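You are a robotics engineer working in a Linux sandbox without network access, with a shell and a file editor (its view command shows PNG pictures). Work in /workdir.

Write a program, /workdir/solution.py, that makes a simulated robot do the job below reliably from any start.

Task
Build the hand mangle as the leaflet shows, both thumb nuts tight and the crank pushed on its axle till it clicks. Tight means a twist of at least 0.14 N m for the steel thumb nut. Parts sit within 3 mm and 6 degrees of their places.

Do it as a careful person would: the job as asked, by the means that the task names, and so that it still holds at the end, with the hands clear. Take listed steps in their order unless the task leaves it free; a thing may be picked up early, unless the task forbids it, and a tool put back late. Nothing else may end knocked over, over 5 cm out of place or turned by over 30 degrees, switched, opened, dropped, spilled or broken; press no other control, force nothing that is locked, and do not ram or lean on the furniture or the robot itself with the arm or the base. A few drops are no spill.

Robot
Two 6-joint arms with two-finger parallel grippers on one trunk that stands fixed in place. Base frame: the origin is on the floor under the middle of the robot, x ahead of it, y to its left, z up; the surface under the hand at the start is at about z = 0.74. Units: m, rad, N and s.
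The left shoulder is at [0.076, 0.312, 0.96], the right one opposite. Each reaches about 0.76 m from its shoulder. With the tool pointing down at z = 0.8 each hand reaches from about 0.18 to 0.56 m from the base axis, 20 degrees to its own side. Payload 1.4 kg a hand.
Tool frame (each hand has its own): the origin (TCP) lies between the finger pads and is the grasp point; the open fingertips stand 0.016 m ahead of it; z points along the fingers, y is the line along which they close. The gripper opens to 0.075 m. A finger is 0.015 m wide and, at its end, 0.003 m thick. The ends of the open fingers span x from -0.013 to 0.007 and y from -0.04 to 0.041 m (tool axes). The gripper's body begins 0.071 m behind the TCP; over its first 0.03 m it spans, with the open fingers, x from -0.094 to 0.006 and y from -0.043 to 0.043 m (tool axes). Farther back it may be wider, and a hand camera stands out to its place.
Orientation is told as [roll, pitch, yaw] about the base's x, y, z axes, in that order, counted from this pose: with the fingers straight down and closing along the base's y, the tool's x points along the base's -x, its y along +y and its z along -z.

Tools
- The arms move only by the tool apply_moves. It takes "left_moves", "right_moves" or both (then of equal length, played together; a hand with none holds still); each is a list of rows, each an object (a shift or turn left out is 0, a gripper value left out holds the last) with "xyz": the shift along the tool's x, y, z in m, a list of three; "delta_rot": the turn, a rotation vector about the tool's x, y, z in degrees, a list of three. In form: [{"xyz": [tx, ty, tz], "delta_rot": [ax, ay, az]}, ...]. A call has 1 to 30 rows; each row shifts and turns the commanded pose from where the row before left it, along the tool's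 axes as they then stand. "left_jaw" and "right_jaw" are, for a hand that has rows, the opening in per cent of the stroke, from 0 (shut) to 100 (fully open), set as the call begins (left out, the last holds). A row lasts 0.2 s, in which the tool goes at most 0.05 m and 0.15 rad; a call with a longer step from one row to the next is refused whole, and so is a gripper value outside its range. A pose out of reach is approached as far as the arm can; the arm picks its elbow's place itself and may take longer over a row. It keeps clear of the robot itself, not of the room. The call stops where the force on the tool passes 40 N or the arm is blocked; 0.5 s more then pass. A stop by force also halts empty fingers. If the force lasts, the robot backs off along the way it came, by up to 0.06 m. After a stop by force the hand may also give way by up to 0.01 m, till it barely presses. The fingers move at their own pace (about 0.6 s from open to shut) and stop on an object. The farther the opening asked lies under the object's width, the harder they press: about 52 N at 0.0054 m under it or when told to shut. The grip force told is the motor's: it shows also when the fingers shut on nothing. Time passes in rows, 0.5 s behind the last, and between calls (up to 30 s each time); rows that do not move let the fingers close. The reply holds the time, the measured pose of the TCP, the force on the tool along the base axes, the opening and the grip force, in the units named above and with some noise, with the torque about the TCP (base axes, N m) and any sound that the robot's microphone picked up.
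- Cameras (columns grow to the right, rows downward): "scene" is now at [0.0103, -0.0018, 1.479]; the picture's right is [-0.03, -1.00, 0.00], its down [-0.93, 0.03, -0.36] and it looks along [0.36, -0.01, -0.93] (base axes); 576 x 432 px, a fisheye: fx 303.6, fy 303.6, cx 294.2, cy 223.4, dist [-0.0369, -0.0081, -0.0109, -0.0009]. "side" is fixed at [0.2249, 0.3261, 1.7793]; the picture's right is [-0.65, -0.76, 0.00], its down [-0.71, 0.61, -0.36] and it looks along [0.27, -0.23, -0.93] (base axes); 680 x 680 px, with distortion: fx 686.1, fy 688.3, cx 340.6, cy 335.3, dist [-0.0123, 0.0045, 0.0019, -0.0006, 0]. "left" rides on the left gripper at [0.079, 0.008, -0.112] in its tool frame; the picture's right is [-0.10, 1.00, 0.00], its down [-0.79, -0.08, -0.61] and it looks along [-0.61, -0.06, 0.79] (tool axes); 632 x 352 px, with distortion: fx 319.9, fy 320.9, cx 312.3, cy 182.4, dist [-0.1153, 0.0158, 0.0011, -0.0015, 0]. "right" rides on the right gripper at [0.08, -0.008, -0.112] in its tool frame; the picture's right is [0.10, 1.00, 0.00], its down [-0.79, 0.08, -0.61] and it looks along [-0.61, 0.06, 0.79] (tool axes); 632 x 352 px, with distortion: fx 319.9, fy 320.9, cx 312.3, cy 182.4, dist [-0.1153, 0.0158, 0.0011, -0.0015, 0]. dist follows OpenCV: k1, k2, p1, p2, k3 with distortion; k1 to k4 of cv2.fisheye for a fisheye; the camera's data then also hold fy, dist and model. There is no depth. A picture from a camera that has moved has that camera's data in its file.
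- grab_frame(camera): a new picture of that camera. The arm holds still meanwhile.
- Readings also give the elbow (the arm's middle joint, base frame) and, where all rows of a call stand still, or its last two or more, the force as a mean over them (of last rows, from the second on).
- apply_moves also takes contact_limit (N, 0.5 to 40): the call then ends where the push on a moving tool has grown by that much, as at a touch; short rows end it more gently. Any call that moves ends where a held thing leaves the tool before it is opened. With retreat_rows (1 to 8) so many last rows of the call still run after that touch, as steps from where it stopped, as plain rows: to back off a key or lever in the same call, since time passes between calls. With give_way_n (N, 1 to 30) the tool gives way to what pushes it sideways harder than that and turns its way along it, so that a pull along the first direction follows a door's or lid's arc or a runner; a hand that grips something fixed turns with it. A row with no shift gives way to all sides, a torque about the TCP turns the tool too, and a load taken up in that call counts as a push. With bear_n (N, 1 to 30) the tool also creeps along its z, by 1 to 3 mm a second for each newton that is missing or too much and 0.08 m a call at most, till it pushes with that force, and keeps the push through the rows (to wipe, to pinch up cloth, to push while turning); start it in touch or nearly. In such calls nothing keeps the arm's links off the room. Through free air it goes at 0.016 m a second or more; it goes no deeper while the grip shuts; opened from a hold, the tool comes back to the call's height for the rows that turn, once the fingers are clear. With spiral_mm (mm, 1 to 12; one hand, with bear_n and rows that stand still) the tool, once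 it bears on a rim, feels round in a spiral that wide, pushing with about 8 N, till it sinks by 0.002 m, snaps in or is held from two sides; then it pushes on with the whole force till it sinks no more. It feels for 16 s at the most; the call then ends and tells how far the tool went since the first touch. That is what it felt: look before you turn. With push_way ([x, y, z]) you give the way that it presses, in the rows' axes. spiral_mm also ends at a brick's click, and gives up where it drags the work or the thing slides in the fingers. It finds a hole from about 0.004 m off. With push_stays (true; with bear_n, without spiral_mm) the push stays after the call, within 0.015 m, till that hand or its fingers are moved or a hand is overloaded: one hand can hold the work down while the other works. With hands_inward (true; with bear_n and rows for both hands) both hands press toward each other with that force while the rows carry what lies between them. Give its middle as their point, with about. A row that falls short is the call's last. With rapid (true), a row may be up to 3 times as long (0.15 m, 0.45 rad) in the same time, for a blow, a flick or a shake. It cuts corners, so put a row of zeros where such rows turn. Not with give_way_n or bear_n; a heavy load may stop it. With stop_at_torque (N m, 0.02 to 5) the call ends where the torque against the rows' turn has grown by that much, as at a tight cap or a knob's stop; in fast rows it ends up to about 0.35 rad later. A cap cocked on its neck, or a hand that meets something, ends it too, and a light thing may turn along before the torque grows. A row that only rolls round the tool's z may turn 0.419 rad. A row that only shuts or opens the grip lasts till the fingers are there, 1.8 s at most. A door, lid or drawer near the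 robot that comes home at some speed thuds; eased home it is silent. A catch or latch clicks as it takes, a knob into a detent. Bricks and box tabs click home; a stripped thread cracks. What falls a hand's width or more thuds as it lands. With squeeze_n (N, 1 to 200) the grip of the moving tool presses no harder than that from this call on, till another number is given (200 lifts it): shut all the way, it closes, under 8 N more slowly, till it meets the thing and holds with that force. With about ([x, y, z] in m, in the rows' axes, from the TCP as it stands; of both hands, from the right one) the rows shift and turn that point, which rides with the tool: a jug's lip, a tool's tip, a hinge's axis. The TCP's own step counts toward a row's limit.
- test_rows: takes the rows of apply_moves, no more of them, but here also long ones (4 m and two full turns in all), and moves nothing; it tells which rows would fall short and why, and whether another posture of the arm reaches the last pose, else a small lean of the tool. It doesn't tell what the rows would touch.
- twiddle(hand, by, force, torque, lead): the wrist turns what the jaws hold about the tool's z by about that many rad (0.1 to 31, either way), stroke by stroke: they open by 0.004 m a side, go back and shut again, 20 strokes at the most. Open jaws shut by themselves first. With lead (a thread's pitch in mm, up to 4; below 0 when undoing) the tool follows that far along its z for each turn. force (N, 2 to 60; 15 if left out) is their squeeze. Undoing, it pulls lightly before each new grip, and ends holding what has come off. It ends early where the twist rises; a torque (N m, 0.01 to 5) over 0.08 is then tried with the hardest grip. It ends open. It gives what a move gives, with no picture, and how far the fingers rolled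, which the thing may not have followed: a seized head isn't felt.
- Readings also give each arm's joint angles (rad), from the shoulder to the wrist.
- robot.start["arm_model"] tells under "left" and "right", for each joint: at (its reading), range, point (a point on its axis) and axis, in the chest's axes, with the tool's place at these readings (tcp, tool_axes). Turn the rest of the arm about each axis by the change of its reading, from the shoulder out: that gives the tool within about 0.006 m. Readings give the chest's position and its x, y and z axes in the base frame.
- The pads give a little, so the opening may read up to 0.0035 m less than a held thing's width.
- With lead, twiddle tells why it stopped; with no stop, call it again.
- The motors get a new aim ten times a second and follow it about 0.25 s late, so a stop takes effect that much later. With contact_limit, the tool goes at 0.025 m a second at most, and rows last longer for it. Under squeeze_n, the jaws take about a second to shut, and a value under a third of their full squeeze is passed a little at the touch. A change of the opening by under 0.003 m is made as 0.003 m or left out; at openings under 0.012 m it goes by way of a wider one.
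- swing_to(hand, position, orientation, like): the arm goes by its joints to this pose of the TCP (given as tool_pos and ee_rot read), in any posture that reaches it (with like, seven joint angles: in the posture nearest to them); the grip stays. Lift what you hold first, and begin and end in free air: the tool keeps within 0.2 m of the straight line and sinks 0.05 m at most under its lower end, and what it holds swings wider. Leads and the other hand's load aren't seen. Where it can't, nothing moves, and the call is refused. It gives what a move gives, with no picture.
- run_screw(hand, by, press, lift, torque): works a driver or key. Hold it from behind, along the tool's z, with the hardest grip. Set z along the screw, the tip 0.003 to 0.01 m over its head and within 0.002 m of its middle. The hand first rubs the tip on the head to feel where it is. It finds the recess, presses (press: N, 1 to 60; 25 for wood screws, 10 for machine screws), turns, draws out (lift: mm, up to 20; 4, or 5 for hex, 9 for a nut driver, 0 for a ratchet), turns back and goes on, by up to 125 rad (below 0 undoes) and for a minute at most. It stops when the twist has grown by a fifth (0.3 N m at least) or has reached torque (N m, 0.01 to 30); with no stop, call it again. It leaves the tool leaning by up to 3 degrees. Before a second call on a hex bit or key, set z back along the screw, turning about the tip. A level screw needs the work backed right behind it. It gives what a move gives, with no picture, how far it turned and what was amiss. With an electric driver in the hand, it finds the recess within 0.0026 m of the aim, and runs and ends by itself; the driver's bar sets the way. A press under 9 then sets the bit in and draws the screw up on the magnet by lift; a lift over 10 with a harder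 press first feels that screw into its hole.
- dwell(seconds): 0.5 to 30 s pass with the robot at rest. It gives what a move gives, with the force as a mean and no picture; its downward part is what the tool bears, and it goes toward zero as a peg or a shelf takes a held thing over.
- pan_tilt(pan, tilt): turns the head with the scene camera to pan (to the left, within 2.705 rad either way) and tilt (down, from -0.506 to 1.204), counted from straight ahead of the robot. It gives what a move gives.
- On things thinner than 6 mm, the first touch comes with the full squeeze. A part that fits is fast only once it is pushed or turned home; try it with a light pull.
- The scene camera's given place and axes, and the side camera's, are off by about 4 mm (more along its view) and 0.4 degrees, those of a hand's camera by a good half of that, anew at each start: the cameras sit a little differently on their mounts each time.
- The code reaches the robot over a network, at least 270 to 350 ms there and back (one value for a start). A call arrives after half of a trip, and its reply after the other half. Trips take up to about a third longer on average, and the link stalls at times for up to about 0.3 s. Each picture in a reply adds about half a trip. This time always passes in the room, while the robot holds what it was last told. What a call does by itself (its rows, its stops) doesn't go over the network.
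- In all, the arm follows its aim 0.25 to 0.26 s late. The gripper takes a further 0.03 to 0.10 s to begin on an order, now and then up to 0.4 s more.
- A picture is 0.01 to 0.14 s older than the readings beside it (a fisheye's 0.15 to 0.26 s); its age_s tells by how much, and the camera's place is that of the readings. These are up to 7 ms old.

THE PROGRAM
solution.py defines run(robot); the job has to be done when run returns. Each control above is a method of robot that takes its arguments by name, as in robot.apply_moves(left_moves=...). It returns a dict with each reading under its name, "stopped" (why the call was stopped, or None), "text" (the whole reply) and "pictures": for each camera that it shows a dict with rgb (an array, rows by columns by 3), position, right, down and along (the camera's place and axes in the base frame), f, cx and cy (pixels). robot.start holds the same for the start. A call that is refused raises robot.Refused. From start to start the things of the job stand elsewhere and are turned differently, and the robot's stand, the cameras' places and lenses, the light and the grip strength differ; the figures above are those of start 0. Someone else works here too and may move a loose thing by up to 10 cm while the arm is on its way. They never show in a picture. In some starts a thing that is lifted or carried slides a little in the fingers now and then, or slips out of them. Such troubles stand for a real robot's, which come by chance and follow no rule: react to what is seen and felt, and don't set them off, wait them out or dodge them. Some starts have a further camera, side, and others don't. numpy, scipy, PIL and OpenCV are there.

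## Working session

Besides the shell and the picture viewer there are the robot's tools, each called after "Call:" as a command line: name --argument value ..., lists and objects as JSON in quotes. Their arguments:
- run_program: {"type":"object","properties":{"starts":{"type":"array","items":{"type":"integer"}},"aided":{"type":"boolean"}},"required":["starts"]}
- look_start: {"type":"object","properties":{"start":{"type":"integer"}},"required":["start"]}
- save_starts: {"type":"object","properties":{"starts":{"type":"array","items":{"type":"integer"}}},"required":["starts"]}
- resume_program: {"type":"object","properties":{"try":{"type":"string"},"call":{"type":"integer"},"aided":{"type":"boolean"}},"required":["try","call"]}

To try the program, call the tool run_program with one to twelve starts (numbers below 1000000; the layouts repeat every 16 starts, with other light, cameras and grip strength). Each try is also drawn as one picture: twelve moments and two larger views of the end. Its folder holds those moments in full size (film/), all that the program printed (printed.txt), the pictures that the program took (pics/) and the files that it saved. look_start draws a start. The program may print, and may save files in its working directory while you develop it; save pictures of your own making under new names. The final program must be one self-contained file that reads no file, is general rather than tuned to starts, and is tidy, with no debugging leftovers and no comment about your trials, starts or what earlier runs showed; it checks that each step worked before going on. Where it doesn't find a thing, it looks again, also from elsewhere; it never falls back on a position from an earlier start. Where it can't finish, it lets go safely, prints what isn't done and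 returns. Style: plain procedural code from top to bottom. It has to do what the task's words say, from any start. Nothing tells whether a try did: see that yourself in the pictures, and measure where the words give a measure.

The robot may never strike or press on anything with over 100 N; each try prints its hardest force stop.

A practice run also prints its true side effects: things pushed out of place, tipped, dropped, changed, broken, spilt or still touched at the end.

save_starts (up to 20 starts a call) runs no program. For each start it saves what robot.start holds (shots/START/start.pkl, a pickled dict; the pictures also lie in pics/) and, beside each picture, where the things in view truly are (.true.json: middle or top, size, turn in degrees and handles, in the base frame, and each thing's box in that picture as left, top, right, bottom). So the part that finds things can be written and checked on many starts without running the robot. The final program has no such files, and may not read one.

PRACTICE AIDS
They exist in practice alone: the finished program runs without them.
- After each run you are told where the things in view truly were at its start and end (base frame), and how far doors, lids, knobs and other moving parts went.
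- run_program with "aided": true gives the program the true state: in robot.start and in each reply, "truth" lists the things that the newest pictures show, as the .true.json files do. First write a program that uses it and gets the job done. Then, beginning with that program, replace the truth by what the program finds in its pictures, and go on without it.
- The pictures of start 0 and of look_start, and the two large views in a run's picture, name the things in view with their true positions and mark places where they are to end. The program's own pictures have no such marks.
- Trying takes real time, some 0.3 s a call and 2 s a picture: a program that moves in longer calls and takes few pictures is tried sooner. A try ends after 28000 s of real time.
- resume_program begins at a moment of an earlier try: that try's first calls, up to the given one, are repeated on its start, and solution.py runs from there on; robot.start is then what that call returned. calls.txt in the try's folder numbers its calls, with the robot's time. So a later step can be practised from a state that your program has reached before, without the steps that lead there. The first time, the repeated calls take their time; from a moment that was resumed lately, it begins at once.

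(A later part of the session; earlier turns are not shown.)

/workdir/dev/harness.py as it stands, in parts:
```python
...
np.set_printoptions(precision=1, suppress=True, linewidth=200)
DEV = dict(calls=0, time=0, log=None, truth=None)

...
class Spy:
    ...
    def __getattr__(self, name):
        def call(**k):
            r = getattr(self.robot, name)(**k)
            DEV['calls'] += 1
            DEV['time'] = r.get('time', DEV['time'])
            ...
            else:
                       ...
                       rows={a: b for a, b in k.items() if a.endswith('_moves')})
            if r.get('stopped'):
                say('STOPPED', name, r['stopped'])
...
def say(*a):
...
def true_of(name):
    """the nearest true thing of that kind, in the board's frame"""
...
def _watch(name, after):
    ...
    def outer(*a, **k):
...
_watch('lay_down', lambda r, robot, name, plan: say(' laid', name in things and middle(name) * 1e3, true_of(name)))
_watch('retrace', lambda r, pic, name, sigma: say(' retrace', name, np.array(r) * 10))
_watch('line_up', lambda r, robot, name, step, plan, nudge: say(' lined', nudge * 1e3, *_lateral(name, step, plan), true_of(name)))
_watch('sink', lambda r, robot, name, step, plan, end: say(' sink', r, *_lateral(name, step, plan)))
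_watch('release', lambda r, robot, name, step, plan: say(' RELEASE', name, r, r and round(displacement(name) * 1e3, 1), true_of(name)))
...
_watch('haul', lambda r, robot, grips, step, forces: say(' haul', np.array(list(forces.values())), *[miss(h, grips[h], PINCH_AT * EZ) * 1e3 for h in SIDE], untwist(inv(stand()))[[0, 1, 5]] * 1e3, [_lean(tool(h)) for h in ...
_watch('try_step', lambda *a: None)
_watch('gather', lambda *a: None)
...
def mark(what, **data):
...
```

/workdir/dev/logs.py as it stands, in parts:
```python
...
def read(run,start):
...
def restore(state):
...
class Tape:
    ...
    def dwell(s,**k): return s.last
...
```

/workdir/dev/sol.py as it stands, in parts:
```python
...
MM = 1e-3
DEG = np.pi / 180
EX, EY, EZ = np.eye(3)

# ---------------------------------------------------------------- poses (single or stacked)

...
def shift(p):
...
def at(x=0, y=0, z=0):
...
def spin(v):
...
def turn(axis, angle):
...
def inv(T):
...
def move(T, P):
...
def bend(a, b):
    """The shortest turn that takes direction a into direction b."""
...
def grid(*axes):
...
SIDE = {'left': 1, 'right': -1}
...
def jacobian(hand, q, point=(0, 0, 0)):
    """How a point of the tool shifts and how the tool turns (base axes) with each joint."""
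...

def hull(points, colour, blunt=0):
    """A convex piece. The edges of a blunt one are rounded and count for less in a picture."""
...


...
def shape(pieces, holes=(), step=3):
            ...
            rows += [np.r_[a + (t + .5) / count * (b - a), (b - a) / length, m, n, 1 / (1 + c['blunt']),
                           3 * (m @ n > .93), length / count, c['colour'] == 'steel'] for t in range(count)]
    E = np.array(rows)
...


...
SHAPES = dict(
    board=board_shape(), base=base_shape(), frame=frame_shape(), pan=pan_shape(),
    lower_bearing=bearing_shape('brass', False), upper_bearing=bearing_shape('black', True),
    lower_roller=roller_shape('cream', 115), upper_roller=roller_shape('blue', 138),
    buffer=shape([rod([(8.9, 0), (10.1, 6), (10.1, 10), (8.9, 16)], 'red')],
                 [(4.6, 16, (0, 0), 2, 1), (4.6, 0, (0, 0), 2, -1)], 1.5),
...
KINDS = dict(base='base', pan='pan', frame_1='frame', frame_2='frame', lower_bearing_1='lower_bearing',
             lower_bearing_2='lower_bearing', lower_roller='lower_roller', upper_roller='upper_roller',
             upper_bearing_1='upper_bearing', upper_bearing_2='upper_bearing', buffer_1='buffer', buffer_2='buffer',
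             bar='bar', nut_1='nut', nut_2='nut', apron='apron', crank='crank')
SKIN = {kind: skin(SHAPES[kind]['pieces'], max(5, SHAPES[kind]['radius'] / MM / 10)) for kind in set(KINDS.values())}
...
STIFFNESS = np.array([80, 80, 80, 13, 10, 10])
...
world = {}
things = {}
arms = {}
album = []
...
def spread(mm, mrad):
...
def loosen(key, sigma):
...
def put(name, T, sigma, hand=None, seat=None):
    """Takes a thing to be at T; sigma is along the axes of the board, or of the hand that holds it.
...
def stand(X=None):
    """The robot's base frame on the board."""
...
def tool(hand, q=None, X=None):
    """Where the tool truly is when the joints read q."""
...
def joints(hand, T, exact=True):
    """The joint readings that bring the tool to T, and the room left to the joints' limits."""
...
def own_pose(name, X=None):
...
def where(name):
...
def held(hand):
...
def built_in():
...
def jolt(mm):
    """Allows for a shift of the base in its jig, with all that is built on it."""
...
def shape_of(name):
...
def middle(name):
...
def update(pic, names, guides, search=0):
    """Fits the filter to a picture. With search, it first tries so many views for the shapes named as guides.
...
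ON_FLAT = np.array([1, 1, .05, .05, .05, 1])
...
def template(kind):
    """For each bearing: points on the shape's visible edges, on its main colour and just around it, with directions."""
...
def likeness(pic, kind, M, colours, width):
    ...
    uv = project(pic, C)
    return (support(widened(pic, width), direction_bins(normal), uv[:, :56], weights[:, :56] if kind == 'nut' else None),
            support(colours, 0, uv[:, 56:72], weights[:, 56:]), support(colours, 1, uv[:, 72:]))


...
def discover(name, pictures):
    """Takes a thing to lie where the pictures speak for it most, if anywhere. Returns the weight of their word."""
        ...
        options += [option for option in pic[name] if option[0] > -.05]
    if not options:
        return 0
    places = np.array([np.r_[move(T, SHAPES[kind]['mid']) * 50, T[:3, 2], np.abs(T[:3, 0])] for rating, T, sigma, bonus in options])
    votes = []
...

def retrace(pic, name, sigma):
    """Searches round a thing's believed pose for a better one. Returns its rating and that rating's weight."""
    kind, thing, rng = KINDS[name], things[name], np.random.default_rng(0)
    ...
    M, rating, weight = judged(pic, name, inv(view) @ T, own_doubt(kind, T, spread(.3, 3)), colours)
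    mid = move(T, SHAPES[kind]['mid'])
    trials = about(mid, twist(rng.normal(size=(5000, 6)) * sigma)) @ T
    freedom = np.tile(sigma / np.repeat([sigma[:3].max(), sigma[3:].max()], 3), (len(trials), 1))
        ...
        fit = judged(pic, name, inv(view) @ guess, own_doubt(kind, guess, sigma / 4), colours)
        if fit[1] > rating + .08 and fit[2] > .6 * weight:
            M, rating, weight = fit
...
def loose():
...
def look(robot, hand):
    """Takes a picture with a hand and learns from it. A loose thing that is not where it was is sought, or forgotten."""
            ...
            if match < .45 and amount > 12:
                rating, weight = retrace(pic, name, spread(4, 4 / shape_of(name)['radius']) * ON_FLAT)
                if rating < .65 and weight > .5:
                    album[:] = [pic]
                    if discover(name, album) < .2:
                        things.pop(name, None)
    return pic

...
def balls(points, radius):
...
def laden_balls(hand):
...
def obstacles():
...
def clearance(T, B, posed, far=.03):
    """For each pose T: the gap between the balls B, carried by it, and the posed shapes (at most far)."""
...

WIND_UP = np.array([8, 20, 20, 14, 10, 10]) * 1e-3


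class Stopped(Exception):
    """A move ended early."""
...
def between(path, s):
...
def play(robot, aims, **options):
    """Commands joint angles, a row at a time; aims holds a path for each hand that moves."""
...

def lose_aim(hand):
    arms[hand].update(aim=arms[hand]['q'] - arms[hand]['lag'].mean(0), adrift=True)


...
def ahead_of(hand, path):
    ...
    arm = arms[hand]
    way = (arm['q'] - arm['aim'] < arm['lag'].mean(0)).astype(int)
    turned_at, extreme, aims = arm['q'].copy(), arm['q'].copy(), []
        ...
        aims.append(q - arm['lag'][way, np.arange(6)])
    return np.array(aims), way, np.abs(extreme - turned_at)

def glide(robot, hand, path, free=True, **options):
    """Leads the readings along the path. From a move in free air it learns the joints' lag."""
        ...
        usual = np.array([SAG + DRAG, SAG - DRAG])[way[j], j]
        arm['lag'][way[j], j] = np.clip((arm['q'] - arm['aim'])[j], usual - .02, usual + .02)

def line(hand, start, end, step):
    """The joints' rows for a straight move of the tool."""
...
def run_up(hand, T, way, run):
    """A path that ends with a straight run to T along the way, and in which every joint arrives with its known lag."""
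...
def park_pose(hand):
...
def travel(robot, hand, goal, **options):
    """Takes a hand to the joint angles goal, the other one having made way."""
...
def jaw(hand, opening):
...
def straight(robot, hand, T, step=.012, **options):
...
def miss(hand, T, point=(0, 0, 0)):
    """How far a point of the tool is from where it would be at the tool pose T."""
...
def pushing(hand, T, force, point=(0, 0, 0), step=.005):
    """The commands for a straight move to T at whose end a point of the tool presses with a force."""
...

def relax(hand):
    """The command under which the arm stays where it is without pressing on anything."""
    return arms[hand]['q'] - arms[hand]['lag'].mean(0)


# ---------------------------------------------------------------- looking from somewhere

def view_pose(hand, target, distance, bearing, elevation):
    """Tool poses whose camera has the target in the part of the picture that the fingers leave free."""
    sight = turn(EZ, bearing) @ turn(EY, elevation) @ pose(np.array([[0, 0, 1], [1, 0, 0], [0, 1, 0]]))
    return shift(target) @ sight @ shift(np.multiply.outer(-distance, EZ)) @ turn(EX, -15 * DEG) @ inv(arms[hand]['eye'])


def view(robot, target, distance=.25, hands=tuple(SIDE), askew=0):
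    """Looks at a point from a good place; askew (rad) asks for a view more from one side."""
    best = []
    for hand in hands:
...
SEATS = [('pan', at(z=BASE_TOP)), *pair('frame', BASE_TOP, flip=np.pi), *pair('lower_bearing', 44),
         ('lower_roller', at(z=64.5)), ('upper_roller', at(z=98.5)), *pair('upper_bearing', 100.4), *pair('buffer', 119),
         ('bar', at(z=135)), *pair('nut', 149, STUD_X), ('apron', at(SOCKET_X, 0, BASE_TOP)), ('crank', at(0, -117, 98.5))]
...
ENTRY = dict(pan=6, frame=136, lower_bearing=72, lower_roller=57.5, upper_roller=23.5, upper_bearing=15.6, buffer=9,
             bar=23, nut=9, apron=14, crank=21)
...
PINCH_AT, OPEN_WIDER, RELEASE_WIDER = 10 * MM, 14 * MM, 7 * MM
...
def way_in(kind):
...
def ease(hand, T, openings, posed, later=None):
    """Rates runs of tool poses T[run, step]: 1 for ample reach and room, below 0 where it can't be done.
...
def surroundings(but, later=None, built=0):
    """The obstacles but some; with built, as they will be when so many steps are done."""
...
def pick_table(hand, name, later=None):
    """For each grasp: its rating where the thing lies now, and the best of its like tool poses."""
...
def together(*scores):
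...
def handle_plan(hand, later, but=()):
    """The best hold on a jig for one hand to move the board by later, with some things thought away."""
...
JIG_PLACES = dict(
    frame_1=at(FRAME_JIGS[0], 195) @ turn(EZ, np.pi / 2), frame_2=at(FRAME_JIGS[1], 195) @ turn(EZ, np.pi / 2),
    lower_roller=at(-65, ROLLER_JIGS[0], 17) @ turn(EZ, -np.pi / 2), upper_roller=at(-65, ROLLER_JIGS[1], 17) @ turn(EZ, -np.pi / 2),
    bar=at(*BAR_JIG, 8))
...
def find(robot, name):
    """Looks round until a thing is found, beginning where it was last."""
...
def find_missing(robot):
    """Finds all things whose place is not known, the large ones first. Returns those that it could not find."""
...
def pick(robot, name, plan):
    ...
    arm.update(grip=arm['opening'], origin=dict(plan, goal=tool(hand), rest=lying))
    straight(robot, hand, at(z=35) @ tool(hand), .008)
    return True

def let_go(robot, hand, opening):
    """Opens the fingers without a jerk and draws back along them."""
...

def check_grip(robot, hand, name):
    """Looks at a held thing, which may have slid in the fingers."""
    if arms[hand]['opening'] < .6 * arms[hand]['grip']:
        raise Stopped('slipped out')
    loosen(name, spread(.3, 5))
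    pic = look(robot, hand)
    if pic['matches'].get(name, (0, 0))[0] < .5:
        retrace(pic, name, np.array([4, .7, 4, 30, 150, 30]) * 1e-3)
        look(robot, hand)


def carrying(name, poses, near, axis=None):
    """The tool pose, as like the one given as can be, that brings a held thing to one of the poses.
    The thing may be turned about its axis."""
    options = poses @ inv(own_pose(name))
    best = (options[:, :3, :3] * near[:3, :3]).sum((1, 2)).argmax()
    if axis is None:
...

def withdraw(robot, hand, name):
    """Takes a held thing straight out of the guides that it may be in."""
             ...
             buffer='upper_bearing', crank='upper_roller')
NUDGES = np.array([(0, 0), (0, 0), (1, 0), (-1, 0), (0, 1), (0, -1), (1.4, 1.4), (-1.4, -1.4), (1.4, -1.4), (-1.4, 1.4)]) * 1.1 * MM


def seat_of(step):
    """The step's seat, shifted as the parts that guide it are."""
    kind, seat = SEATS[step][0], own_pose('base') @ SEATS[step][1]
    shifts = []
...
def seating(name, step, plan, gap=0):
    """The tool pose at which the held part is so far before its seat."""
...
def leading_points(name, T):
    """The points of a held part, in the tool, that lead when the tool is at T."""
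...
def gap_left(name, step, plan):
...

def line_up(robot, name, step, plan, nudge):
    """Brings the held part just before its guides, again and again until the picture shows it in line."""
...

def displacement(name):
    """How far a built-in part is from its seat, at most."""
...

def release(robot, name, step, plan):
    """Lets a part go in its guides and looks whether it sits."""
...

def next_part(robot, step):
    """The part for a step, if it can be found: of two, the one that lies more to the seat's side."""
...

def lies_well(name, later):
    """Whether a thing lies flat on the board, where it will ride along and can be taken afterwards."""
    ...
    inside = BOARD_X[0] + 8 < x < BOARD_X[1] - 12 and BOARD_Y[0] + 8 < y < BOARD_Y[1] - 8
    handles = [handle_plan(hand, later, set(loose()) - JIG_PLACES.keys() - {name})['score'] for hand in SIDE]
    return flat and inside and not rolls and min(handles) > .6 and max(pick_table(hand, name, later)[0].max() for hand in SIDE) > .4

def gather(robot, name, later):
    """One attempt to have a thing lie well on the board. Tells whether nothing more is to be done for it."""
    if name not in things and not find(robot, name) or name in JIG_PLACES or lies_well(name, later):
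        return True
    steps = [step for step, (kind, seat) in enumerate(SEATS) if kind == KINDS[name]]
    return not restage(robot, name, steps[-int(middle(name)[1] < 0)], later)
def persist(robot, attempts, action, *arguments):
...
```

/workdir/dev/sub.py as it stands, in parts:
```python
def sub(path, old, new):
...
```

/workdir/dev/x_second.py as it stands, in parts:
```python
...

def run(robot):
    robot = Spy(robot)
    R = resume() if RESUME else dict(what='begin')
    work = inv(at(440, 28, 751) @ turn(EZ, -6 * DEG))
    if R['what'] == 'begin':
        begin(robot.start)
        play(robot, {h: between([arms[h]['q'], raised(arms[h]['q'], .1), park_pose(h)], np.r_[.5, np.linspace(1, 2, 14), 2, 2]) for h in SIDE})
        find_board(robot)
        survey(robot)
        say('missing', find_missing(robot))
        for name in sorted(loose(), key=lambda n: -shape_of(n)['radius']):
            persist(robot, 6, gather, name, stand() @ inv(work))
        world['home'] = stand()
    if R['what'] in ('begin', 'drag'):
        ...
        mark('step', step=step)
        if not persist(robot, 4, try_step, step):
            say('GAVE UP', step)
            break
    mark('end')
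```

View /workdir/v/a.png

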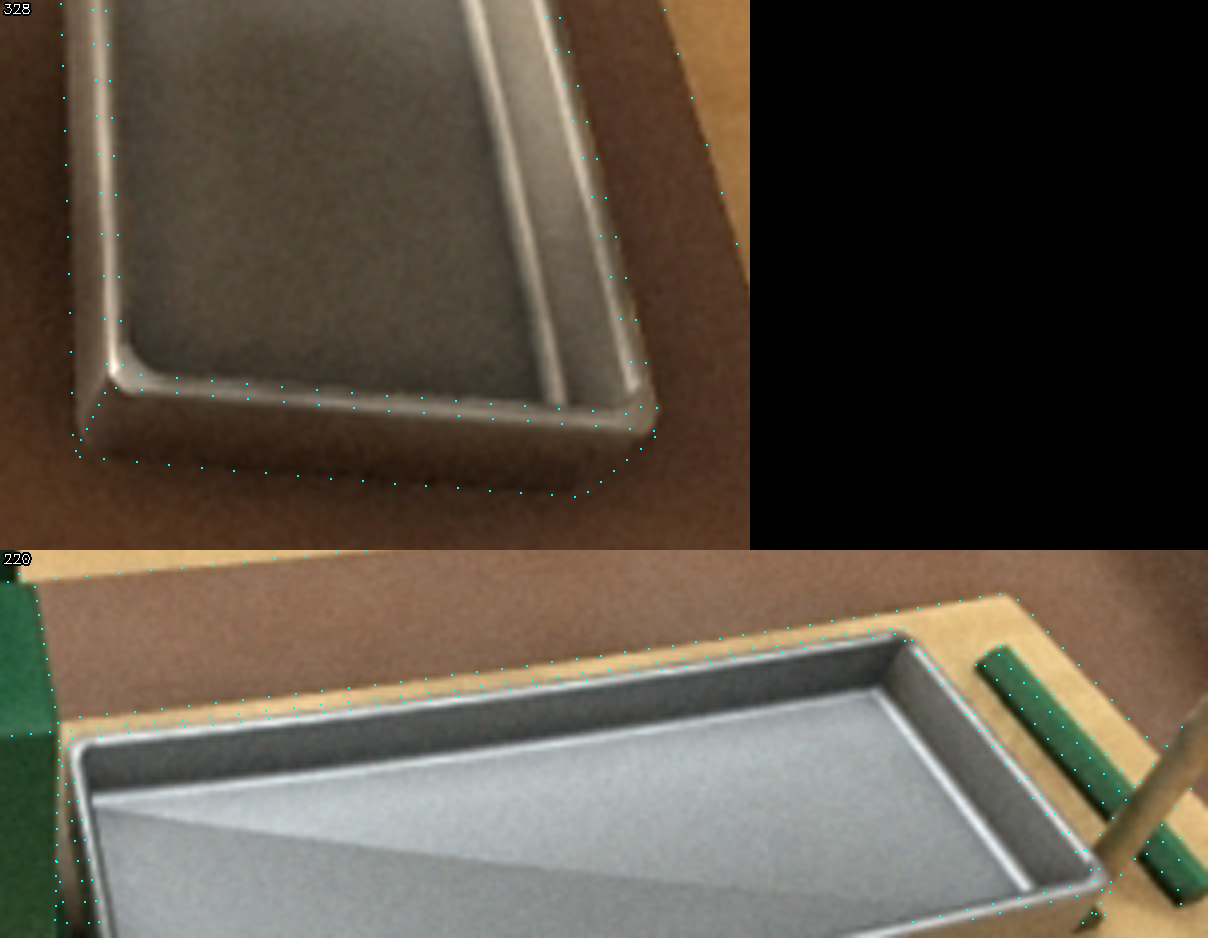

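```bash
cd /workdir/dev; df -h /workdir | tail -1; free -m | head -2; cat > /tmp/e.py <<'E'
from sub import *
# gloss of the pan
sub('src/b_shapes.py', "c['colour'] == 'steel'] for t", "c['colour'] in GLOSSY] for t")
sub('src/b_shapes.py', "def hull(points, colour, blunt=0):", "GLOSSY = ('steel', 'grey')\n\n\ndef hull(points, colour, blunt=0):")
sub('src/d_spotting.py', "weights[:, :56] if kind == 'nut' else None)", "weights[:, :56] if template(kind)['colour'] in GLOSSY else None)")
# no find inside another thing
sub('src/d_spotting.py', """    if not options:
        return 0
    places""", """    others = [(shape_of(other), own_pose(other)) for other, thing in things.items() if not thing['hand']]
    options = [option for option in options if clearance(option[1], balls(SKIN[kind], 0), others, .001) > -.004]
    if not options:
        return 0
    places""")
sub('src/d_spotting.py', """                    album[:] = [pic]
                    if discover(name, album) < .2:
                        things.pop(name, None)
""", """                    album[:], T = [pic], own_pose(name)
                    if discover(name, album) < .2:
                        put(name, T, spread(2, 2 / shape_of(name)['radius']) * ON_FLAT)
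                        if rating < .45:
                            del things[name]
""")
# payload
sub('src/e_moving.py', """WIND_UP = np.array([8, 20, 20, 14, 10, 10]) * 1e-3
""", """WIND_UP = np.array([8, 20, 20, 14, 10, 10]) * 1e-3
WEIGHTS = dict(frame=1.7, lower_roller=3.3, upper_roller=3.4, bar=1.)
""")
sub('src/e_moving.py', """def lose_aim(hand):
    arms[hand].update(aim=arms[hand]['q'] - arms[hand]['lag'].mean(0), adrift=True)
""", """def relax(hand):
    \"\"\"The command under which the arm stays where it is without pressing on anything.\"\"\"
    return arms[hand]['q'] - arms[hand]['lag'].mean(0)


def burden(hand, q):
    \"\"\"What to add to the command for the arm to bear the thing that it holds.\"\"\"
    name = held(hand)
    if not name:
        return 0
    return jacobian(hand, q, move(own_pose(name), shape_of(name)['mid']))[..., 2, :] * WEIGHTS.get(KINDS[name], .4) / STIFFNESS


def lose_aim(hand):
    arms[hand].update(aim=relax(hand) + burden(hand, arms[hand]['q']), adrift=True)
""")
cut('src/e_moving.py', """def relax(hand):
    \"\"\"The command under which the arm stays where it is without pressing on anything.\"\"\"
    return arms[hand]['q'] - arms[hand]['lag'].mean(0)


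# ------""", "# ---------------------------------------------------------------- looking from", "")
sub('src/e_moving.py', "way = (arm['q'] - arm['aim'] < arm['lag'].mean(0)).astype(int)", "way = (arm['aim'] > relax(hand) + burden(hand, arm['q'])).astype(int)")
sub('src/e_moving.py', "return np.array(aims), way, np.abs(extreme - turned_at)", "return np.array(aims) + burden(hand, path), way, np.abs(extreme - turned_at)")
sub('src/e_moving.py', "np.clip((arm['q'] - arm['aim'])[j], usual", "np.clip((arm['q'] - arm['aim'] + burden(hand, arm['q']))[j], usual")
# handling
sub('src/h_handling.py', "    straight(robot, hand, at(z=35) @ tool(hand), .008)\n    return True", "    withdraw(robot, hand, name, .035)\n    return True")
cut('src/h_handling.py', "def check_grip(", "def carrying(", '''def check_grip(robot, hand, name):
    """Looks at a held thing, which may have slid in the fingers. Tells whether it looks as it should."""
    if arms[hand]['opening'] < .6 * arms[hand]['grip']:
        raise Stopped('slipped out')
    loosen(name, spread(.3, 5))
    pic = look(robot, hand)
    if pic['matches'].get(name, (0, 0))[0] > .5:
        return True
    before = things[name]
    rating, weight = retrace(pic, name, np.array([4, .7, 4, 30, 150, 30]) * 1e-3)
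    if things[name] is not before:
        look(robot, hand)
    return rating > .35 or weight < .3


''')
cut('src/h_handling.py', "def withdraw(", "# ------", '''def withdraw(robot, hand, name, least=.01):
    """Takes a held thing straight out of the guides that it may be in."""
    back = -way_in(KINDS[name]) if middle(name)[2] > .04 else EZ
    lifts = np.arange(least, .17, .01)
    gaps = clearance(shift(np.outer(lifts, back)) @ where(name), balls(SKIN[KINDS[name]], 0), surroundings([name]))
    straight(robot, hand, shift(back * lifts[np.argmax(gaps > .008)]) @ tool(hand), .008)


''')
# building
cut('src/i_building.py', "NUDGES = ", "\n\ndef seat_of", "NUDGES = grid(np.arange(-14, 15), np.arange(-14, 15)) * .3 * MM\n")
cut('src/i_building.py', "def line_up(", "def displacement(", '''def waiting_pose(name, step, plan):
    """A roomy place from which the held part can come before its guides."""
    hand, kind = plan['hand'], KINDS[name]
    offsets = grid([0, -.008, .008], [.026, .04, .055]) @ [EX, -way_in(kind)]
    T = shift(offsets) @ seating(name, step, plan, ENTRY[kind] * MM)
    room = np.minimum(joints(hand, T, False)[1], .05)
    return T[(clearance(T, laden_balls(hand), obstacles(), .012) + room - .05 * np.abs(offsets).sum(1)).argmax()]


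def line_up(robot, name, step, plan, nudge):
    """Brings the held part just before its guides, again and again until the picture shows it in line.
    Returns how far it is off the way to its seat."""
    hand, way = plan['hand'], way_in(KINDS[name])
    for count in range(5):
        glide(robot, hand, run_up(hand, shift(nudge) @ seating(name, step, plan, ENTRY[KINDS[name]] * MM + .005), way, .012))
        if not check_grip(robot, hand, name):
            raise Stopped('the part does not look right')
        T = seating(name, step, plan)
        off = miss(hand, T, leading_points(name, T))
        if np.linalg.norm(np.cross(off - nudge, way), axis=1).max() < (.7 + .2 * count) * MM:
            break
    return off.mean(0)


def sink(robot, name, step, plan, end):
    """Moves the held part into its guides, pressing where it sticks. Returns how far from end it stays."""
    hand, way = plan['hand'], way_in(KINDS[name])
    entry, force, gap = ENTRY[KINDS[name]] * MM, 0, gap_left(name, step, plan)
    for _ in range(20):
        inside = gap < entry - .004
        if gap < end + .001 or force > (12 if inside else 4):
            break
        advance = .001 if force else min(gap - end + .001, .03 if inside else gap - entry + .007)
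        T = seating(name, step, plan, gap - advance) if inside else shift(way * advance) @ tool(hand)
        play(robot, {hand: pushing(hand, T, force * way, leading_points(name, T).mean(0))})
        progress, gap = gap - gap_left(name, step, plan), gap_left(name, step, plan)
        force = 0 if progress > (.002 if force else advance - .003 - .3 * advance * inside) and progress > .001 else force + 4
    return gap - end + GIVE * force


def insert(robot, name, step, plan, end):
    """Brings a held part within end of its seat. Where it does not go in, the next try is at the likeliest place left."""
    hand, kind = plan['hand'], KINDS[name]
    way, entry = way_in(kind), ENTRY[kind] * MM
    across = np.array([EX, np.cross(EX, way)])
    fits = np.exp(-(np.linalg.norm(NUDGES[:, None] - NUDGES, axis=2) / .0012) ** 4)
    chance = np.exp(-.5 * (NUDGES ** 2).sum(1) / .0013 ** 2)
    travel(robot, hand, joints(hand, waiting_pose(name, step, plan))[0])
    check_grip(robot, hand, name)
    for _ in range(12):
        off = across @ line_up(robot, name, step, plan, NUDGES[(fits @ chance).argmax()] @ across)
        left = sink(robot, name, step, plan, end)
        for _ in range(2):
            if .0025 < left < entry - end - .005:
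                straight(robot, hand, seating(name, step, plan, min(end + left + .008, entry - .003)), .004)
                jolt(.6)
                check_grip(robot, hand, name)
                left = sink(robot, name, step, plan, end)
        if left < np.clip(entry - end - .005, .0025, .005):
            return True
        chance *= 1 - .8 * fits[np.linalg.norm(NUDGES - off, axis=1).argmin()]
        jolt(.6)
        straight(robot, hand, shift(way * (gap_left(name, step, plan) - entry - .012)) @ tool(hand), .008)
    return False


''')
sub('src/i_building.py', "NUDGES = grid(", "GIVE = .12 * MM  # how far the readings run on for each newton of push\nNUDGES = grid(")
cut('src/i_building.py', "def release(", "def next_part(", '''def sits(robot, hand, name, sigma):
    """Looks whether a part is in its seat, from further places if the hand's own view leaves a doubt."""
    for askew in (None, .6, -.6):
        pic = look(robot, hand) if askew is None else view(robot, middle(name), .2, askew=askew)
        match, amount = pic['matches'].get(name, (0, 0))
        if match < .5 and amount:
            retrace(pic, name, sigma)
            match, amount = look(robot, pic['hand'])['matches'].get(name, (0, 0))
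        if match > .4 and amount > 12 and displacement(name) < .0025:
            return True
    return match > .3 and displacement(name) < .003


def release(robot, name, step, plan):
    """Lets a part go in its guides and looks whether it sits."""
    hand = plan['hand']
    T = seating(name, step, plan) @ own_pose(name)
    let_go(robot, hand, plan['width'] + RELEASE_WIDER)
    put(name, T, spread(1, 15), seat=SEATS[step][1] @ inv(seat_of(step)) @ T)
    jolt(.6)
    if KINDS[name] != 'crank' and not sits(robot, hand, name, np.array([2, 2, 3 + plan['drop'] / MM / 2, 60, 60, 60]) * 1e-3):
        things[name]['seat'] = None
    return things[name]['seat'] is not None


''')
cut('src/i_building.py', "    handles = [handle_plan(", "def gather(", '''    others = set(loose()) - JIG_PLACES.keys()
    in_the_way = any(handle_plan(hand, later, others - {name})['score'] < min(.6, .8 * handle_plan(hand, later, others)['score']) for hand in SIDE)
    return flat and inside and not rolls and not in_the_way and max(pick_table(hand, name, later)[0].max() for hand in SIDE) > .4


''')
sub('src/i_building.py', """    if name not in things and not find(robot, name) or name in JIG_PLACES or lies_well(name, later):
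        return True
""", """    if name not in things and not find(robot, name) or in_jig(name) or lies_well(name, later):
        return True
""")
sub('src/i_building.py', "def lies_well(", '''def in_jig(name):
    return name in JIG_PLACES and np.linalg.norm(middle(name) - move(JIG_PLACES[name], shape_of(name)['mid'])) < .025


def lies_well(''')
sub('src/i_building.py', "others = set(loose()) - JIG_PLACES.keys()", "others = {other for other in loose() if not in_jig(other)}")
sub('dev/harness.py', "say(' sink', r, *_lateral", "say(' sink %.1f' % (r * 1e3), *_lateral")
E
PYTHONPATH=. python3 /tmp/e.py; cd ..; ./mk; cd dev; cat > t_q.py <<'E'
"""handle plans at a logged picture: t_q.py run start call"""
import sys,numpy as np,logs,time
from sol import *
import sol
np.set_printoptions(precision=2,suppress=True,linewidth=200)
r=[r for r in logs.read(sys.argv[1],sys.argv[2]) if r['kind']=='picture' and r['call']>=int(sys.argv[3])][0];logs.restore(r['state'])
work = inv(at(440, 28, 751) @ turn(EZ, -6 * DEG));later=stand()@inv(work)
others={o for o in loose() if not in_jig(o)}
for h in SIDE:
    for but in (others,()):
        p=handle_plan(h,later,but);print(h,len(but),p['score'],p['take'][:3,3],p['take'][:3,2])
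t=time.time();print({n:bool(in_jig(n) or lies_well(n,later)) for n in loose()},time.time()-t)
E
python3 t_q.py 12 7 43
```

```text
/dev/vda        252G  3.5G   78G   5% /
               total        used        free      shared  buff/cache   available
Mem:            3984         354        3559          13         294        3630
2081 solution.py
left 12 1.3 [-0.13  0.34  0.02] [ 0.5   0.   -0.87]
left 0 -5.930751450403655 [-0.13  0.28  0.02] [ 0.34  0.   -0.94]
right 12 1.3 [-0.03 -0.26  0.02] [ 0.77  0.   -0.64]
right 0 -5.145543624620419 [-0.03 -0.26  0.02] [ 0.77  0.   -0.64]
{'frame_1': True, 'frame_2': True, 'lower_roller': False, 'upper_roller': True, 'bar': True, 'pan': True, 'apron': False, 'crank': True, 'upper_bearing_1': True, 'upper_bearing_2': False, 'lower_bearing_1': True, 'lower_bearing_2': True, 'nut_1': True, 'nut_2': False, 'buffer_1': True, 'buffer_2': True} 3.3598525524139404
```

```bash
cd /workdir/dev; cat > t_r.py <<'E'
"""history of a thing's estimate: t_r.py run start name last"""
import sys,numpy as np,logs
from sol import *
np.set_printoptions(precision=1,suppress=True,linewidth=200)
last=None
for r in logs.read(sys.argv[1],sys.argv[2]):
    if r['kind']=='picture' and r['call']<int(sys.argv[4]):
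        logs.restore(r['state']);n=sys.argv[3]
        m=middle(n)*1e3 if n in things else np.zeros(3)
        if last is None or np.linalg.norm(m-last)>1.5: print(r['call'],m);last=m
E
python3 t_r.py 12 7 lower_roller 400; python3 t_n.py 12 7 6,8,10,17,19,27 1 | cut -c1-220
```

```text
4 [0. 0. 0.]
6 [-65.  340.8  17. ]
19 [-54.9 347.8  16.6]
21 [-68.1 351.8  16.4]
29 [-46.2 337.3  17. ]
32 [-40.2 350.3  17. ]
303 [-65.3 341.3  16.9]
6 0.76 {'board': (0.66, 238), 'base': (0.71, 193), 'frame_1': (0.88, 100), 'frame_2': (0.97, 26), 'lower_roller': (0.89, 73), 'upper_roller': (0.87, 80), 'bar': (0.96, 32)}
8 0.77 {'board': (0.72, 159), 'base': (0.61, 110), 'frame_1': (0.85, 184), 'frame_2': (0.88, 84), 'lower_roller': (0.81, 112), 'upper_roller': (0.86, 79), 'bar': (0.8, 7)}
10 0.69 {'board': (0.71, 159), 'base': (0.74, 107), 'frame_1': (0.7, 9), 'lower_roller': (0.59, 58), 'upper_roller': (0.37, 15), 'bar': (0.84, 58)}
17 0.78 {'board': (0.7, 216), 'base': (0.74, 151), 'frame_1': (0.83, 128), 'frame_2': (0.87, 16), 'lower_roller': (0.02, 28), 'upper_roller': (0.9, 58), 'bar': (0.98, 75)}
19 0.71 {'board': (0.6, 192), 'lower_roller': (0.3, 12), 'upper_roller': (0.8, 50), 'bar': (0.91, 152)}
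27 0.7 {'board': (0.74, 232), 'base': (0.61, 166), 'frame_1': (0.81, 86), 'frame_2': (0.81, 33), 'lower_roller': (0.22, 16), 'upper_roller': (0.76, 44), 'bar': (0.24, 5)}
```

View /workdir/v/a.png

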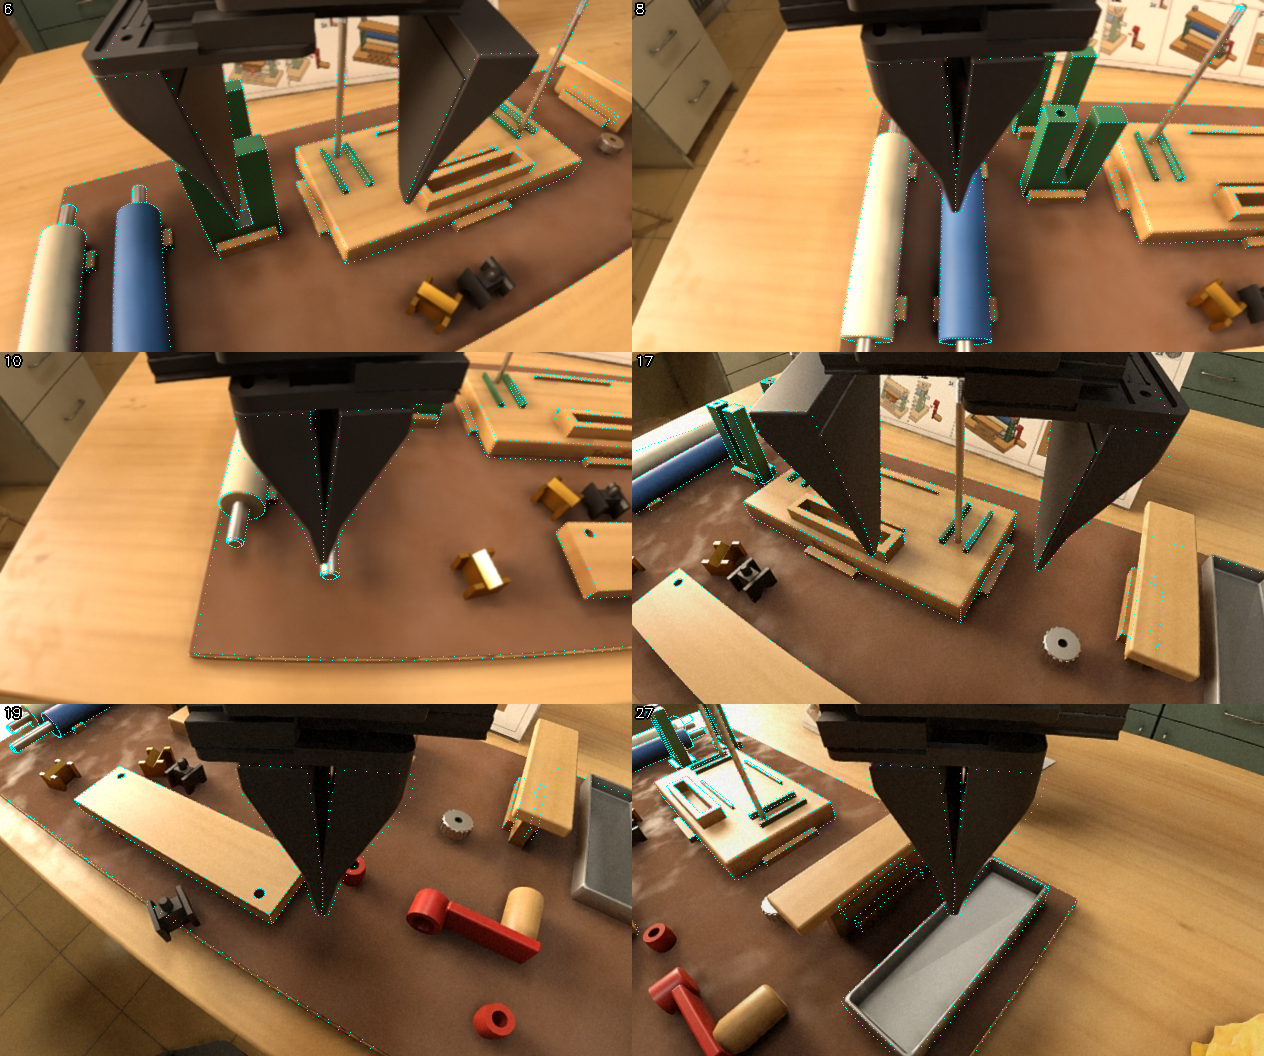

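```bash
cd /workdir/dev; cat > /tmp/e.py <<'E'
from sub import *
sub('src/d_spotting.py', """def retrace(pic, name, sigma):
    \"\"\"Searches round a thing's believed pose for a better one. Returns its rating and that rating's weight.\"\"\"""",
"""def retrace(pic, name, sigma, least=.15):
    \"\"\"Searches round a thing's believed pose for a better one, if enough of it is in view.
    Returns its rating and that rating's weight.\"\"\"""")
sub('src/d_spotting.py', "    mid = move(T, SHAPES[kind]['mid'])\n    trials", "    if weight < least:\n        return rating, weight\n    mid = move(T, SHAPES[kind]['mid'])\n    trials")
sub('src/d_spotting.py', "if fit[1] > rating + .08 and fit[2] > .6 * weight:", "if fit[1] > max(rating + .08, .55) and fit[2] > .6 * weight:")
sub('src/d_spotting.py', "spread(4, 4 / shape_of(name)['radius']) * ON_FLAT)\n                if rating", "spread(4, 4 / shape_of(name)['radius']) * ON_FLAT, .35)\n                if rating")
sub('dev/harness.py', "lambda r, pic, name, sigma: say(' retrace', name, np.array(r) * 10))", "lambda r, pic, name, sigma, least=.15: r[1] > least and say(' retrace', name, np.array(r) * 10))")
sub('dev/harness.py', "_watch('try_step',", "_watch('sits', lambda r, robot, hand, name, sigma: r or say(' does not sit', name, round(displacement(name) * 1e3, 1), middle(name) * 1e3, true_of(name)))\n_watch('try_step',")
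sub('dev/harness.py', "            if r.get('stopped'):", "            if r.get('heard'):\n                say('HEARD', r['heard'])\n            if r.get('stopped'):")
open('/workdir/src/j_finishing.py','w').write('''# ---------------------------------------------------------------- pressing the crank home

TIP = 16 * MM * EZ


def poke_pose(hand, point, way, force, but):
    """The best tool pose for the shut fingertips to press on a point."""
    a, b, roll = grid(np.arange(-40, 41, 10), np.arange(-40, 41, 10), np.arange(0, 360, 30)).T * DEG
    T = shift(point) @ bend(EZ, way + 1e-6 * EX) @ spin(np.c_[a, b, 0 * a]) @ turn(EZ, roll) @ shift(-TIP)
    score = ease(hand, np.stack([shift(-way * back) @ T for back in (.008, .04)], 1), np.zeros((len(T), 2)), surroundings(but))
    q = joints(hand, T, False)[0]
    lead = force * way @ stand()[:3, :3] @ jacobian(hand, q, TIP)[:, :3] / STIFFNESS
    score = together(score) - 3 * np.abs(lead).max(1) - .3 * np.hypot(a, b) - .1 * q[:, 5] ** 2 - .3 * (q[:, 4] - np.pi / 2) ** 2
    return T[score.argmax()]


def poke(robot, hand, T, way):
    """Brings the shut fingertips just before the tool pose T."""
    travel(robot, hand, joints(hand, shift(-way * .04) @ T)[0], **jaw(hand, 0))
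    for _ in range(3):
        glide(robot, hand, run_up(hand, shift(-way * .007) @ T, way, .012))
        look(robot, hand)
        if np.linalg.norm(np.cross(miss(hand, T, TIP), way)) < .002:
            break
    arms[hand]['busy'] = True


def back_off(robot, hand, way):
    play(robot, {hand: between([arms[hand]['aim'], relax(hand)], [.25, .5, .75, 1])})
    straight(robot, hand, shift(-way * .03) @ tool(hand), .007)
    arms[hand]['busy'] = False


def hub_face():
    return move(own_pose('crank'), -21 * MM * EY)


def press_crank(robot):
    """Presses the crank along its axle while the left hand holds the mangle down. Tells whether it clicked."""
    T = poke_pose('left', move(own_pose('bar'), [0, 0, 14 * MM]) + .02 * EY, -EZ, 15, ['board'])
    poke(robot, 'left', T, -EZ)
    T = poke_pose('right', hub_face(), EY, 25, ['board'])
    poke(robot, 'right', T, EY)
    play(robot, {'left': pushing('left', at(z=-8) @ tool('left'), -10 * EZ, TIP)})
    T, clicked = tool('right'), False
    for force in range(2, 33, 3):
        ahead = -miss('right', T, TIP) @ EY
        reply = play(robot, {'right': pushing('right', shift(EY * (.006 - ahead)) @ T, force * EY, TIP)})
        say('press', force, miss('right', T, TIP) * 1e3, reply['right_contact_force'], reply['left_contact_force'], reply.get('heard'))
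        clicked = 'click' in str(reply.get('heard'))
        if clicked:
            break
    back_off(robot, 'right', EY)
    back_off(robot, 'left', -EZ)
    jolt(1.5)
    loosen('crank', spread(4, 100))
    look(robot, 'right')
    return clicked


''')
cut('dev/x_second.py',"    mark('end')",None,'''    else:
        if R['what'] != 'home':
            mark('crank', step=len(SEATS))
            robot.dwell(seconds=3)
            view(robot, hub_face(), .2, ['right'])
            say('crank', true_of('crank'))
            say('PRESS', persist(robot, 1, press_crank), true_of('crank'))
        mark('home', step=len(SEATS))
        persist(robot, 2, drag_board, world['home'], .004)
        for hand in SIDE:
            travel(robot, hand, park_pose(hand))
    mark('end')
''')
sub('dev/x_second.py',"        world['home'] = stand()","        say('missing', find_missing(robot))\n        world['home'] = stand()")
sub('dev/x_second.py',"persist(robot, 4, try_step, step)","persist(robot, 3, try_step, step)")
sub('dev/x_second.py',"persist(robot, 6, gather,","persist(robot, 4, gather,")
E
PYTHONPATH=. python3 /tmp/e.py; cd ..; ./mk; cd dev; cat > t_s.py <<'E'
"""poke poses with the finished mangle at a logged mark"""
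import sys,numpy as np,logs,time
from sol import *
np.set_printoptions(precision=2,suppress=True,linewidth=200)
r=[r for r in logs.read(12,1) if r['kind']=='mark'][3];logs.restore(r['state'])
for kind,seat in SEATS:
    n=[n for n in KINDS if KINDS[n]==kind and n not in built_in()]
    if n: put(n[0],own_pose('base')@seat,spread(1,1),seat=seat)
for hand,p,way,f in (('left',move(own_pose('bar'), [0, 0, 14 * MM]) + .02 * EY,-EZ,15),('right',hub_face(),EY,25)):
    t=time.time();T=poke_pose(hand,p,way,f,['board']);q,room=joints(hand,T);print(T,q,room,time.time()-t)
    print(f*way@stand()[:3,:3]@jacobian(hand,q,TIP)[:3]/STIFFNESS)
E
python3 t_s.py; grep -n "heard\|click" -r ../runs/012_start1/say.txt | head -3; python3 - <<'E'
import logs
for r in logs.read(12,7):
    if r['kind']=='move' and r['reply'].get('heard'): print(r['call'],repr(r['reply']['heard']))
E
```

```text
2144 solution.py
[[-0.85  0.51  0.17 -0.  ]
 [ 0.48  0.86 -0.17  0.02]
 [-0.24 -0.06 -0.97  0.16]
 [ 0.    0.    0.    1.  ]] [ 0.56  0.71  1.09  1.08  1.48 -0.11] 0.4532222165119395 0.10423064231872559
[ 0.    0.08  0.05  0.03  0.02 -0.  ]
[[-0.83 -0.44  0.34 -0.  ]
 [ 0.21  0.32  0.92 -0.15]
 [-0.52  0.84 -0.17  0.1 ]
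 [ 0.    0.    0.    1.  ]] [ 0.03  0.66  2.42 -1.18  0.52  0.76] 0.3540152252470381 0.07420778274536133
[ 0.11 -0.   -0.01 -0.02 -0.1   0.03]
```

```bash
cd /workdir/dev; python3 - <<'E'
from sub import *
sub('dev/harness.py',"            r = getattr(self.robot, name)(**k)\n","            if _time.time() - DEV['began'] > DEV['minutes'] * 60:\n                say('OUT OF TIME')\n                raise TimeUp()\n            r = getattr(self.robot, name)(**k)\n")
sub('dev/harness.py',"DEV = dict(calls=0,","TimeUp = type('TimeUp', (Exception,), {})\nDEV = dict(began=_time.time(), minutes=60, calls=0,")
sub('dev/x_second.py',"def run(robot):","def run(robot):\n    try:\n        whole(robot)\n    except TimeUp:\n        pass\n\n\ndef whole(robot):")
E
cd ..; ./mk dev/harness.py dev/x_second.py
```

```text
2346 solution.py
```

Call:
run_program --starts '[1,2,3,5,7,12]' --aided true

```text
start 1: the simulator could not run this start; take another

start 2: the simulator could not run this start; take another

start 3: the simulator could not run this start; take another

start 5: the simulator could not run this start; take another

start 7: the simulator could not run this start; take another

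start 12: the simulator could not run this start; take another
```

```bash
cd /workdir; ls runs | tail -8; for d in runs/013*; do echo $d; ls -la $d | head; tail -n 3 $d/say.txt | cut -c1-200; cat $d/printed.txt | tail -5; done; free -m; uptime; ps aux --sort=-rss | head -5 | cut -c1-200
```

```text
012_start1
012_start7
013_start1
013_start12
013_start2
013_start3
013_start5
013_start7
runs/013_start1
total 13892
drwxr-xr-x  4 agent agent     4096 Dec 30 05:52 .
drwxr-xr-x 41 agent agent     4096 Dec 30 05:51 ..
drwxr-xr-x  2 agent agent     4096 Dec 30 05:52 .link
-rw-r--r--  1 agent agent 14088764 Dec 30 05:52 log.pkl
drwxr-xr-x  2 agent agent     4096 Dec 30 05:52 pics
-rw-r--r--  1 agent agent        0 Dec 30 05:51 printed.txt
-rw-r--r--  1 agent agent      112 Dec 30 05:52 say.txt
-rw-r--r--  1 agent agent   112109 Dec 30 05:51 solution.py
[25 49s] find pan True [  -2.6 -335.6    9. ] true [   0. -335.    9.] yaw 0.0 tilt 0 est-true [-2.6 -0.6  0. ]
runs/013_start12
total 14828
drwxr-xr-x  4 agent agent     4096 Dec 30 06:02 .
drwxr-xr-x 41 agent agent     4096 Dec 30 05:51 ..
drwxr-xr-x  2 agent agent     4096 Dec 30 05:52 .link
-rw-r--r--  1 agent agent 15044653 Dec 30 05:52 log.pkl
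drwxr-xr-x  2 agent agent     4096 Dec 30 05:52 pics
-rw-r--r--  1 agent agent        0 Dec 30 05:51 printed.txt
-rw-r--r--  1 agent agent      852 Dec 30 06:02 say.txt
-rw-r--r--  1 agent agent   112109 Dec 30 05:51 solution.py
[27 60s] find upper_bearing_2 True [-264.8   55.1    7.9] true [-264.   56.    8.] yaw -142.0 tilt 34 est-true [-0.8 -0.9 -0.1]
[27 60s] find lower_bearing_1 True [-198.2  179.     9.4] true [-198.  179.    9.] yaw -58.0 tilt 0 est-true [-0.2  0.   0.4]
[27 60s] find lower_bearing_2 True [-246.5  190.     9.4] true [-246.  190.    9.] yaw -99.0 tilt 0 est-true [-0.5  0.   0.4]
runs/013_start2
total 13892
drwxr-xr-x  4 agent agent     4096 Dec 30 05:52 .
drwxr-xr-x 41 agent agent     4096 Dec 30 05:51 ..
drwxr-xr-x  2 agent agent     4096 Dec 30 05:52 .link
-rw-r--r--  1 agent agent 14088783 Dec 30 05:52 log.pkl
drwxr-xr-x  2 agent agent     4096 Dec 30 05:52 pics
-rw-r--r--  1 agent agent        0 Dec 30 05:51 printed.txt
-rw-r--r--  1 agent agent      114 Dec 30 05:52 say.txt
-rw-r--r--  1 agent agent   112109 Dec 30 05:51 solution.py
[25 51s] find pan True [  94.  -350.8    9. ] true [  94. -350.    9.] yaw -26.0 tilt 0 est-true [ 0.  -0.8  0. ]
runs/013_start3
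total 13892
drwxr-xr-x  4 agent agent     4096 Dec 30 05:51 .
drwxr-xr-x 41 agent agent     4096 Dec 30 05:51 ..
drwxr-xr-x  2 agent agent     4096 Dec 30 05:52 .link
-rw-r--r--  1 agent agent 14089733 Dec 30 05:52 log.pkl
drwxr-xr-x  2 agent agent     4096 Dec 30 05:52 pics
-rw-r--r--  1 agent agent        0 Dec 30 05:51 printed.txt
-rw-r--r--  1 agent agent      147 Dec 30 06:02 say.txt
-rw-r--r--  1 agent agent   112109 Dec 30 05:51 solution.py
[12 24s]  retrace bar [11.6 10.1]
[25 52s] find pan True [ -34.8 -371.2    9. ] true [ -34. -371.    9.] yaw 99.0 tilt 0 est-true [-0.8 -0.2  0. ]
runs/013_start5
total 13892
drwxr-xr-x  4 agent agent     4096 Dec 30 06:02 .
drwxr-xr-x 41 agent agent     4096 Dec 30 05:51 ..
drwxr-xr-x  2 agent agent     4096 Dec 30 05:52 .link
-rw-r--r--  1 agent agent 14088625 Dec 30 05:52 log.pkl
drwxr-xr-x  2 agent agent     4096 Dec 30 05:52 pics
-rw-r--r--  1 agent agent        0 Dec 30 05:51 printed.txt
-rw-r--r--  1 agent agent      112 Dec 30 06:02 say.txt
-rw-r--r--  1 agent agent   112109 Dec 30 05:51 solution.py
[25 51s] find pan True [  61.6 -363.7    9. ] true [  62. -363.    9.] yaw 1.0 tilt 0 est-true [-0.4 -0.7  0. ]
runs/013_start7
total 14828
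drwxr-xr-x  4 agent agent     4096 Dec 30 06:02 .
drwxr-xr-x 41 agent agent     4096 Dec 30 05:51 ..
drwxr-xr-x  2 agent agent     4096 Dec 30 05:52 .link
-rw-r--r--  1 agent agent 15045791 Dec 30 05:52 log.pkl
drwxr-xr-x  2 agent agent     4096 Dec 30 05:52 pics
-rw-r--r--  1 agent agent        0 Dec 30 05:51 printed.txt
-rw-r--r--  1 agent agent      721 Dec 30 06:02 say.txt
-rw-r--r--  1 agent agent   112109 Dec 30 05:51 solution.py
[27 60s] find upper_bearing_1 True [-131.8   42.8   13.9] true [-132.   43.   14.] yaw 91.0 tilt 0 est-true [ 0.2 -0.2 -0.1]
[27 60s] find upper_bearing_2 True [-247.4  -58.3   13.9] true [-247.  -58.   14.] yaw -26.0 tilt 0 est-true [-0.4 -0.3 -0.1]
[27 60s] find lower_bearing_1 True [-129.8   87.7    9.4] true [-130.   88.    9.] yaw -150.0 tilt 0 est-true [ 0.2 -0.3  0.4]
               total        used        free      shared  buff/cache   available
Mem:            3984         310        3735          13         125        3674
Swap:              0           0           0
 06:02:57 up  7:53,  0 users,  load average: 8.96, 14.57, 8.63
USER       PID %CPU %MEM    VSZ   RSS TTY      STAT START   TIME COMMAND
root         1  0.2  0.3  67216 14328 ?        S<Ll Dec29   1:22 /process_api --firecracker-init --addr 0.0.0.0:2024 --max-ws-buffer-size 32768 --block-local-connections --log-vsock-port 5002 --contro
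agent     9497  0.0  0.1   7112  4220 ?        R    06:02   0:00 ps aux --sort=-rss
agent     9499  0.0  0.0   7696  3388 ?        S    06:02   0:00 cut -c1-200
```

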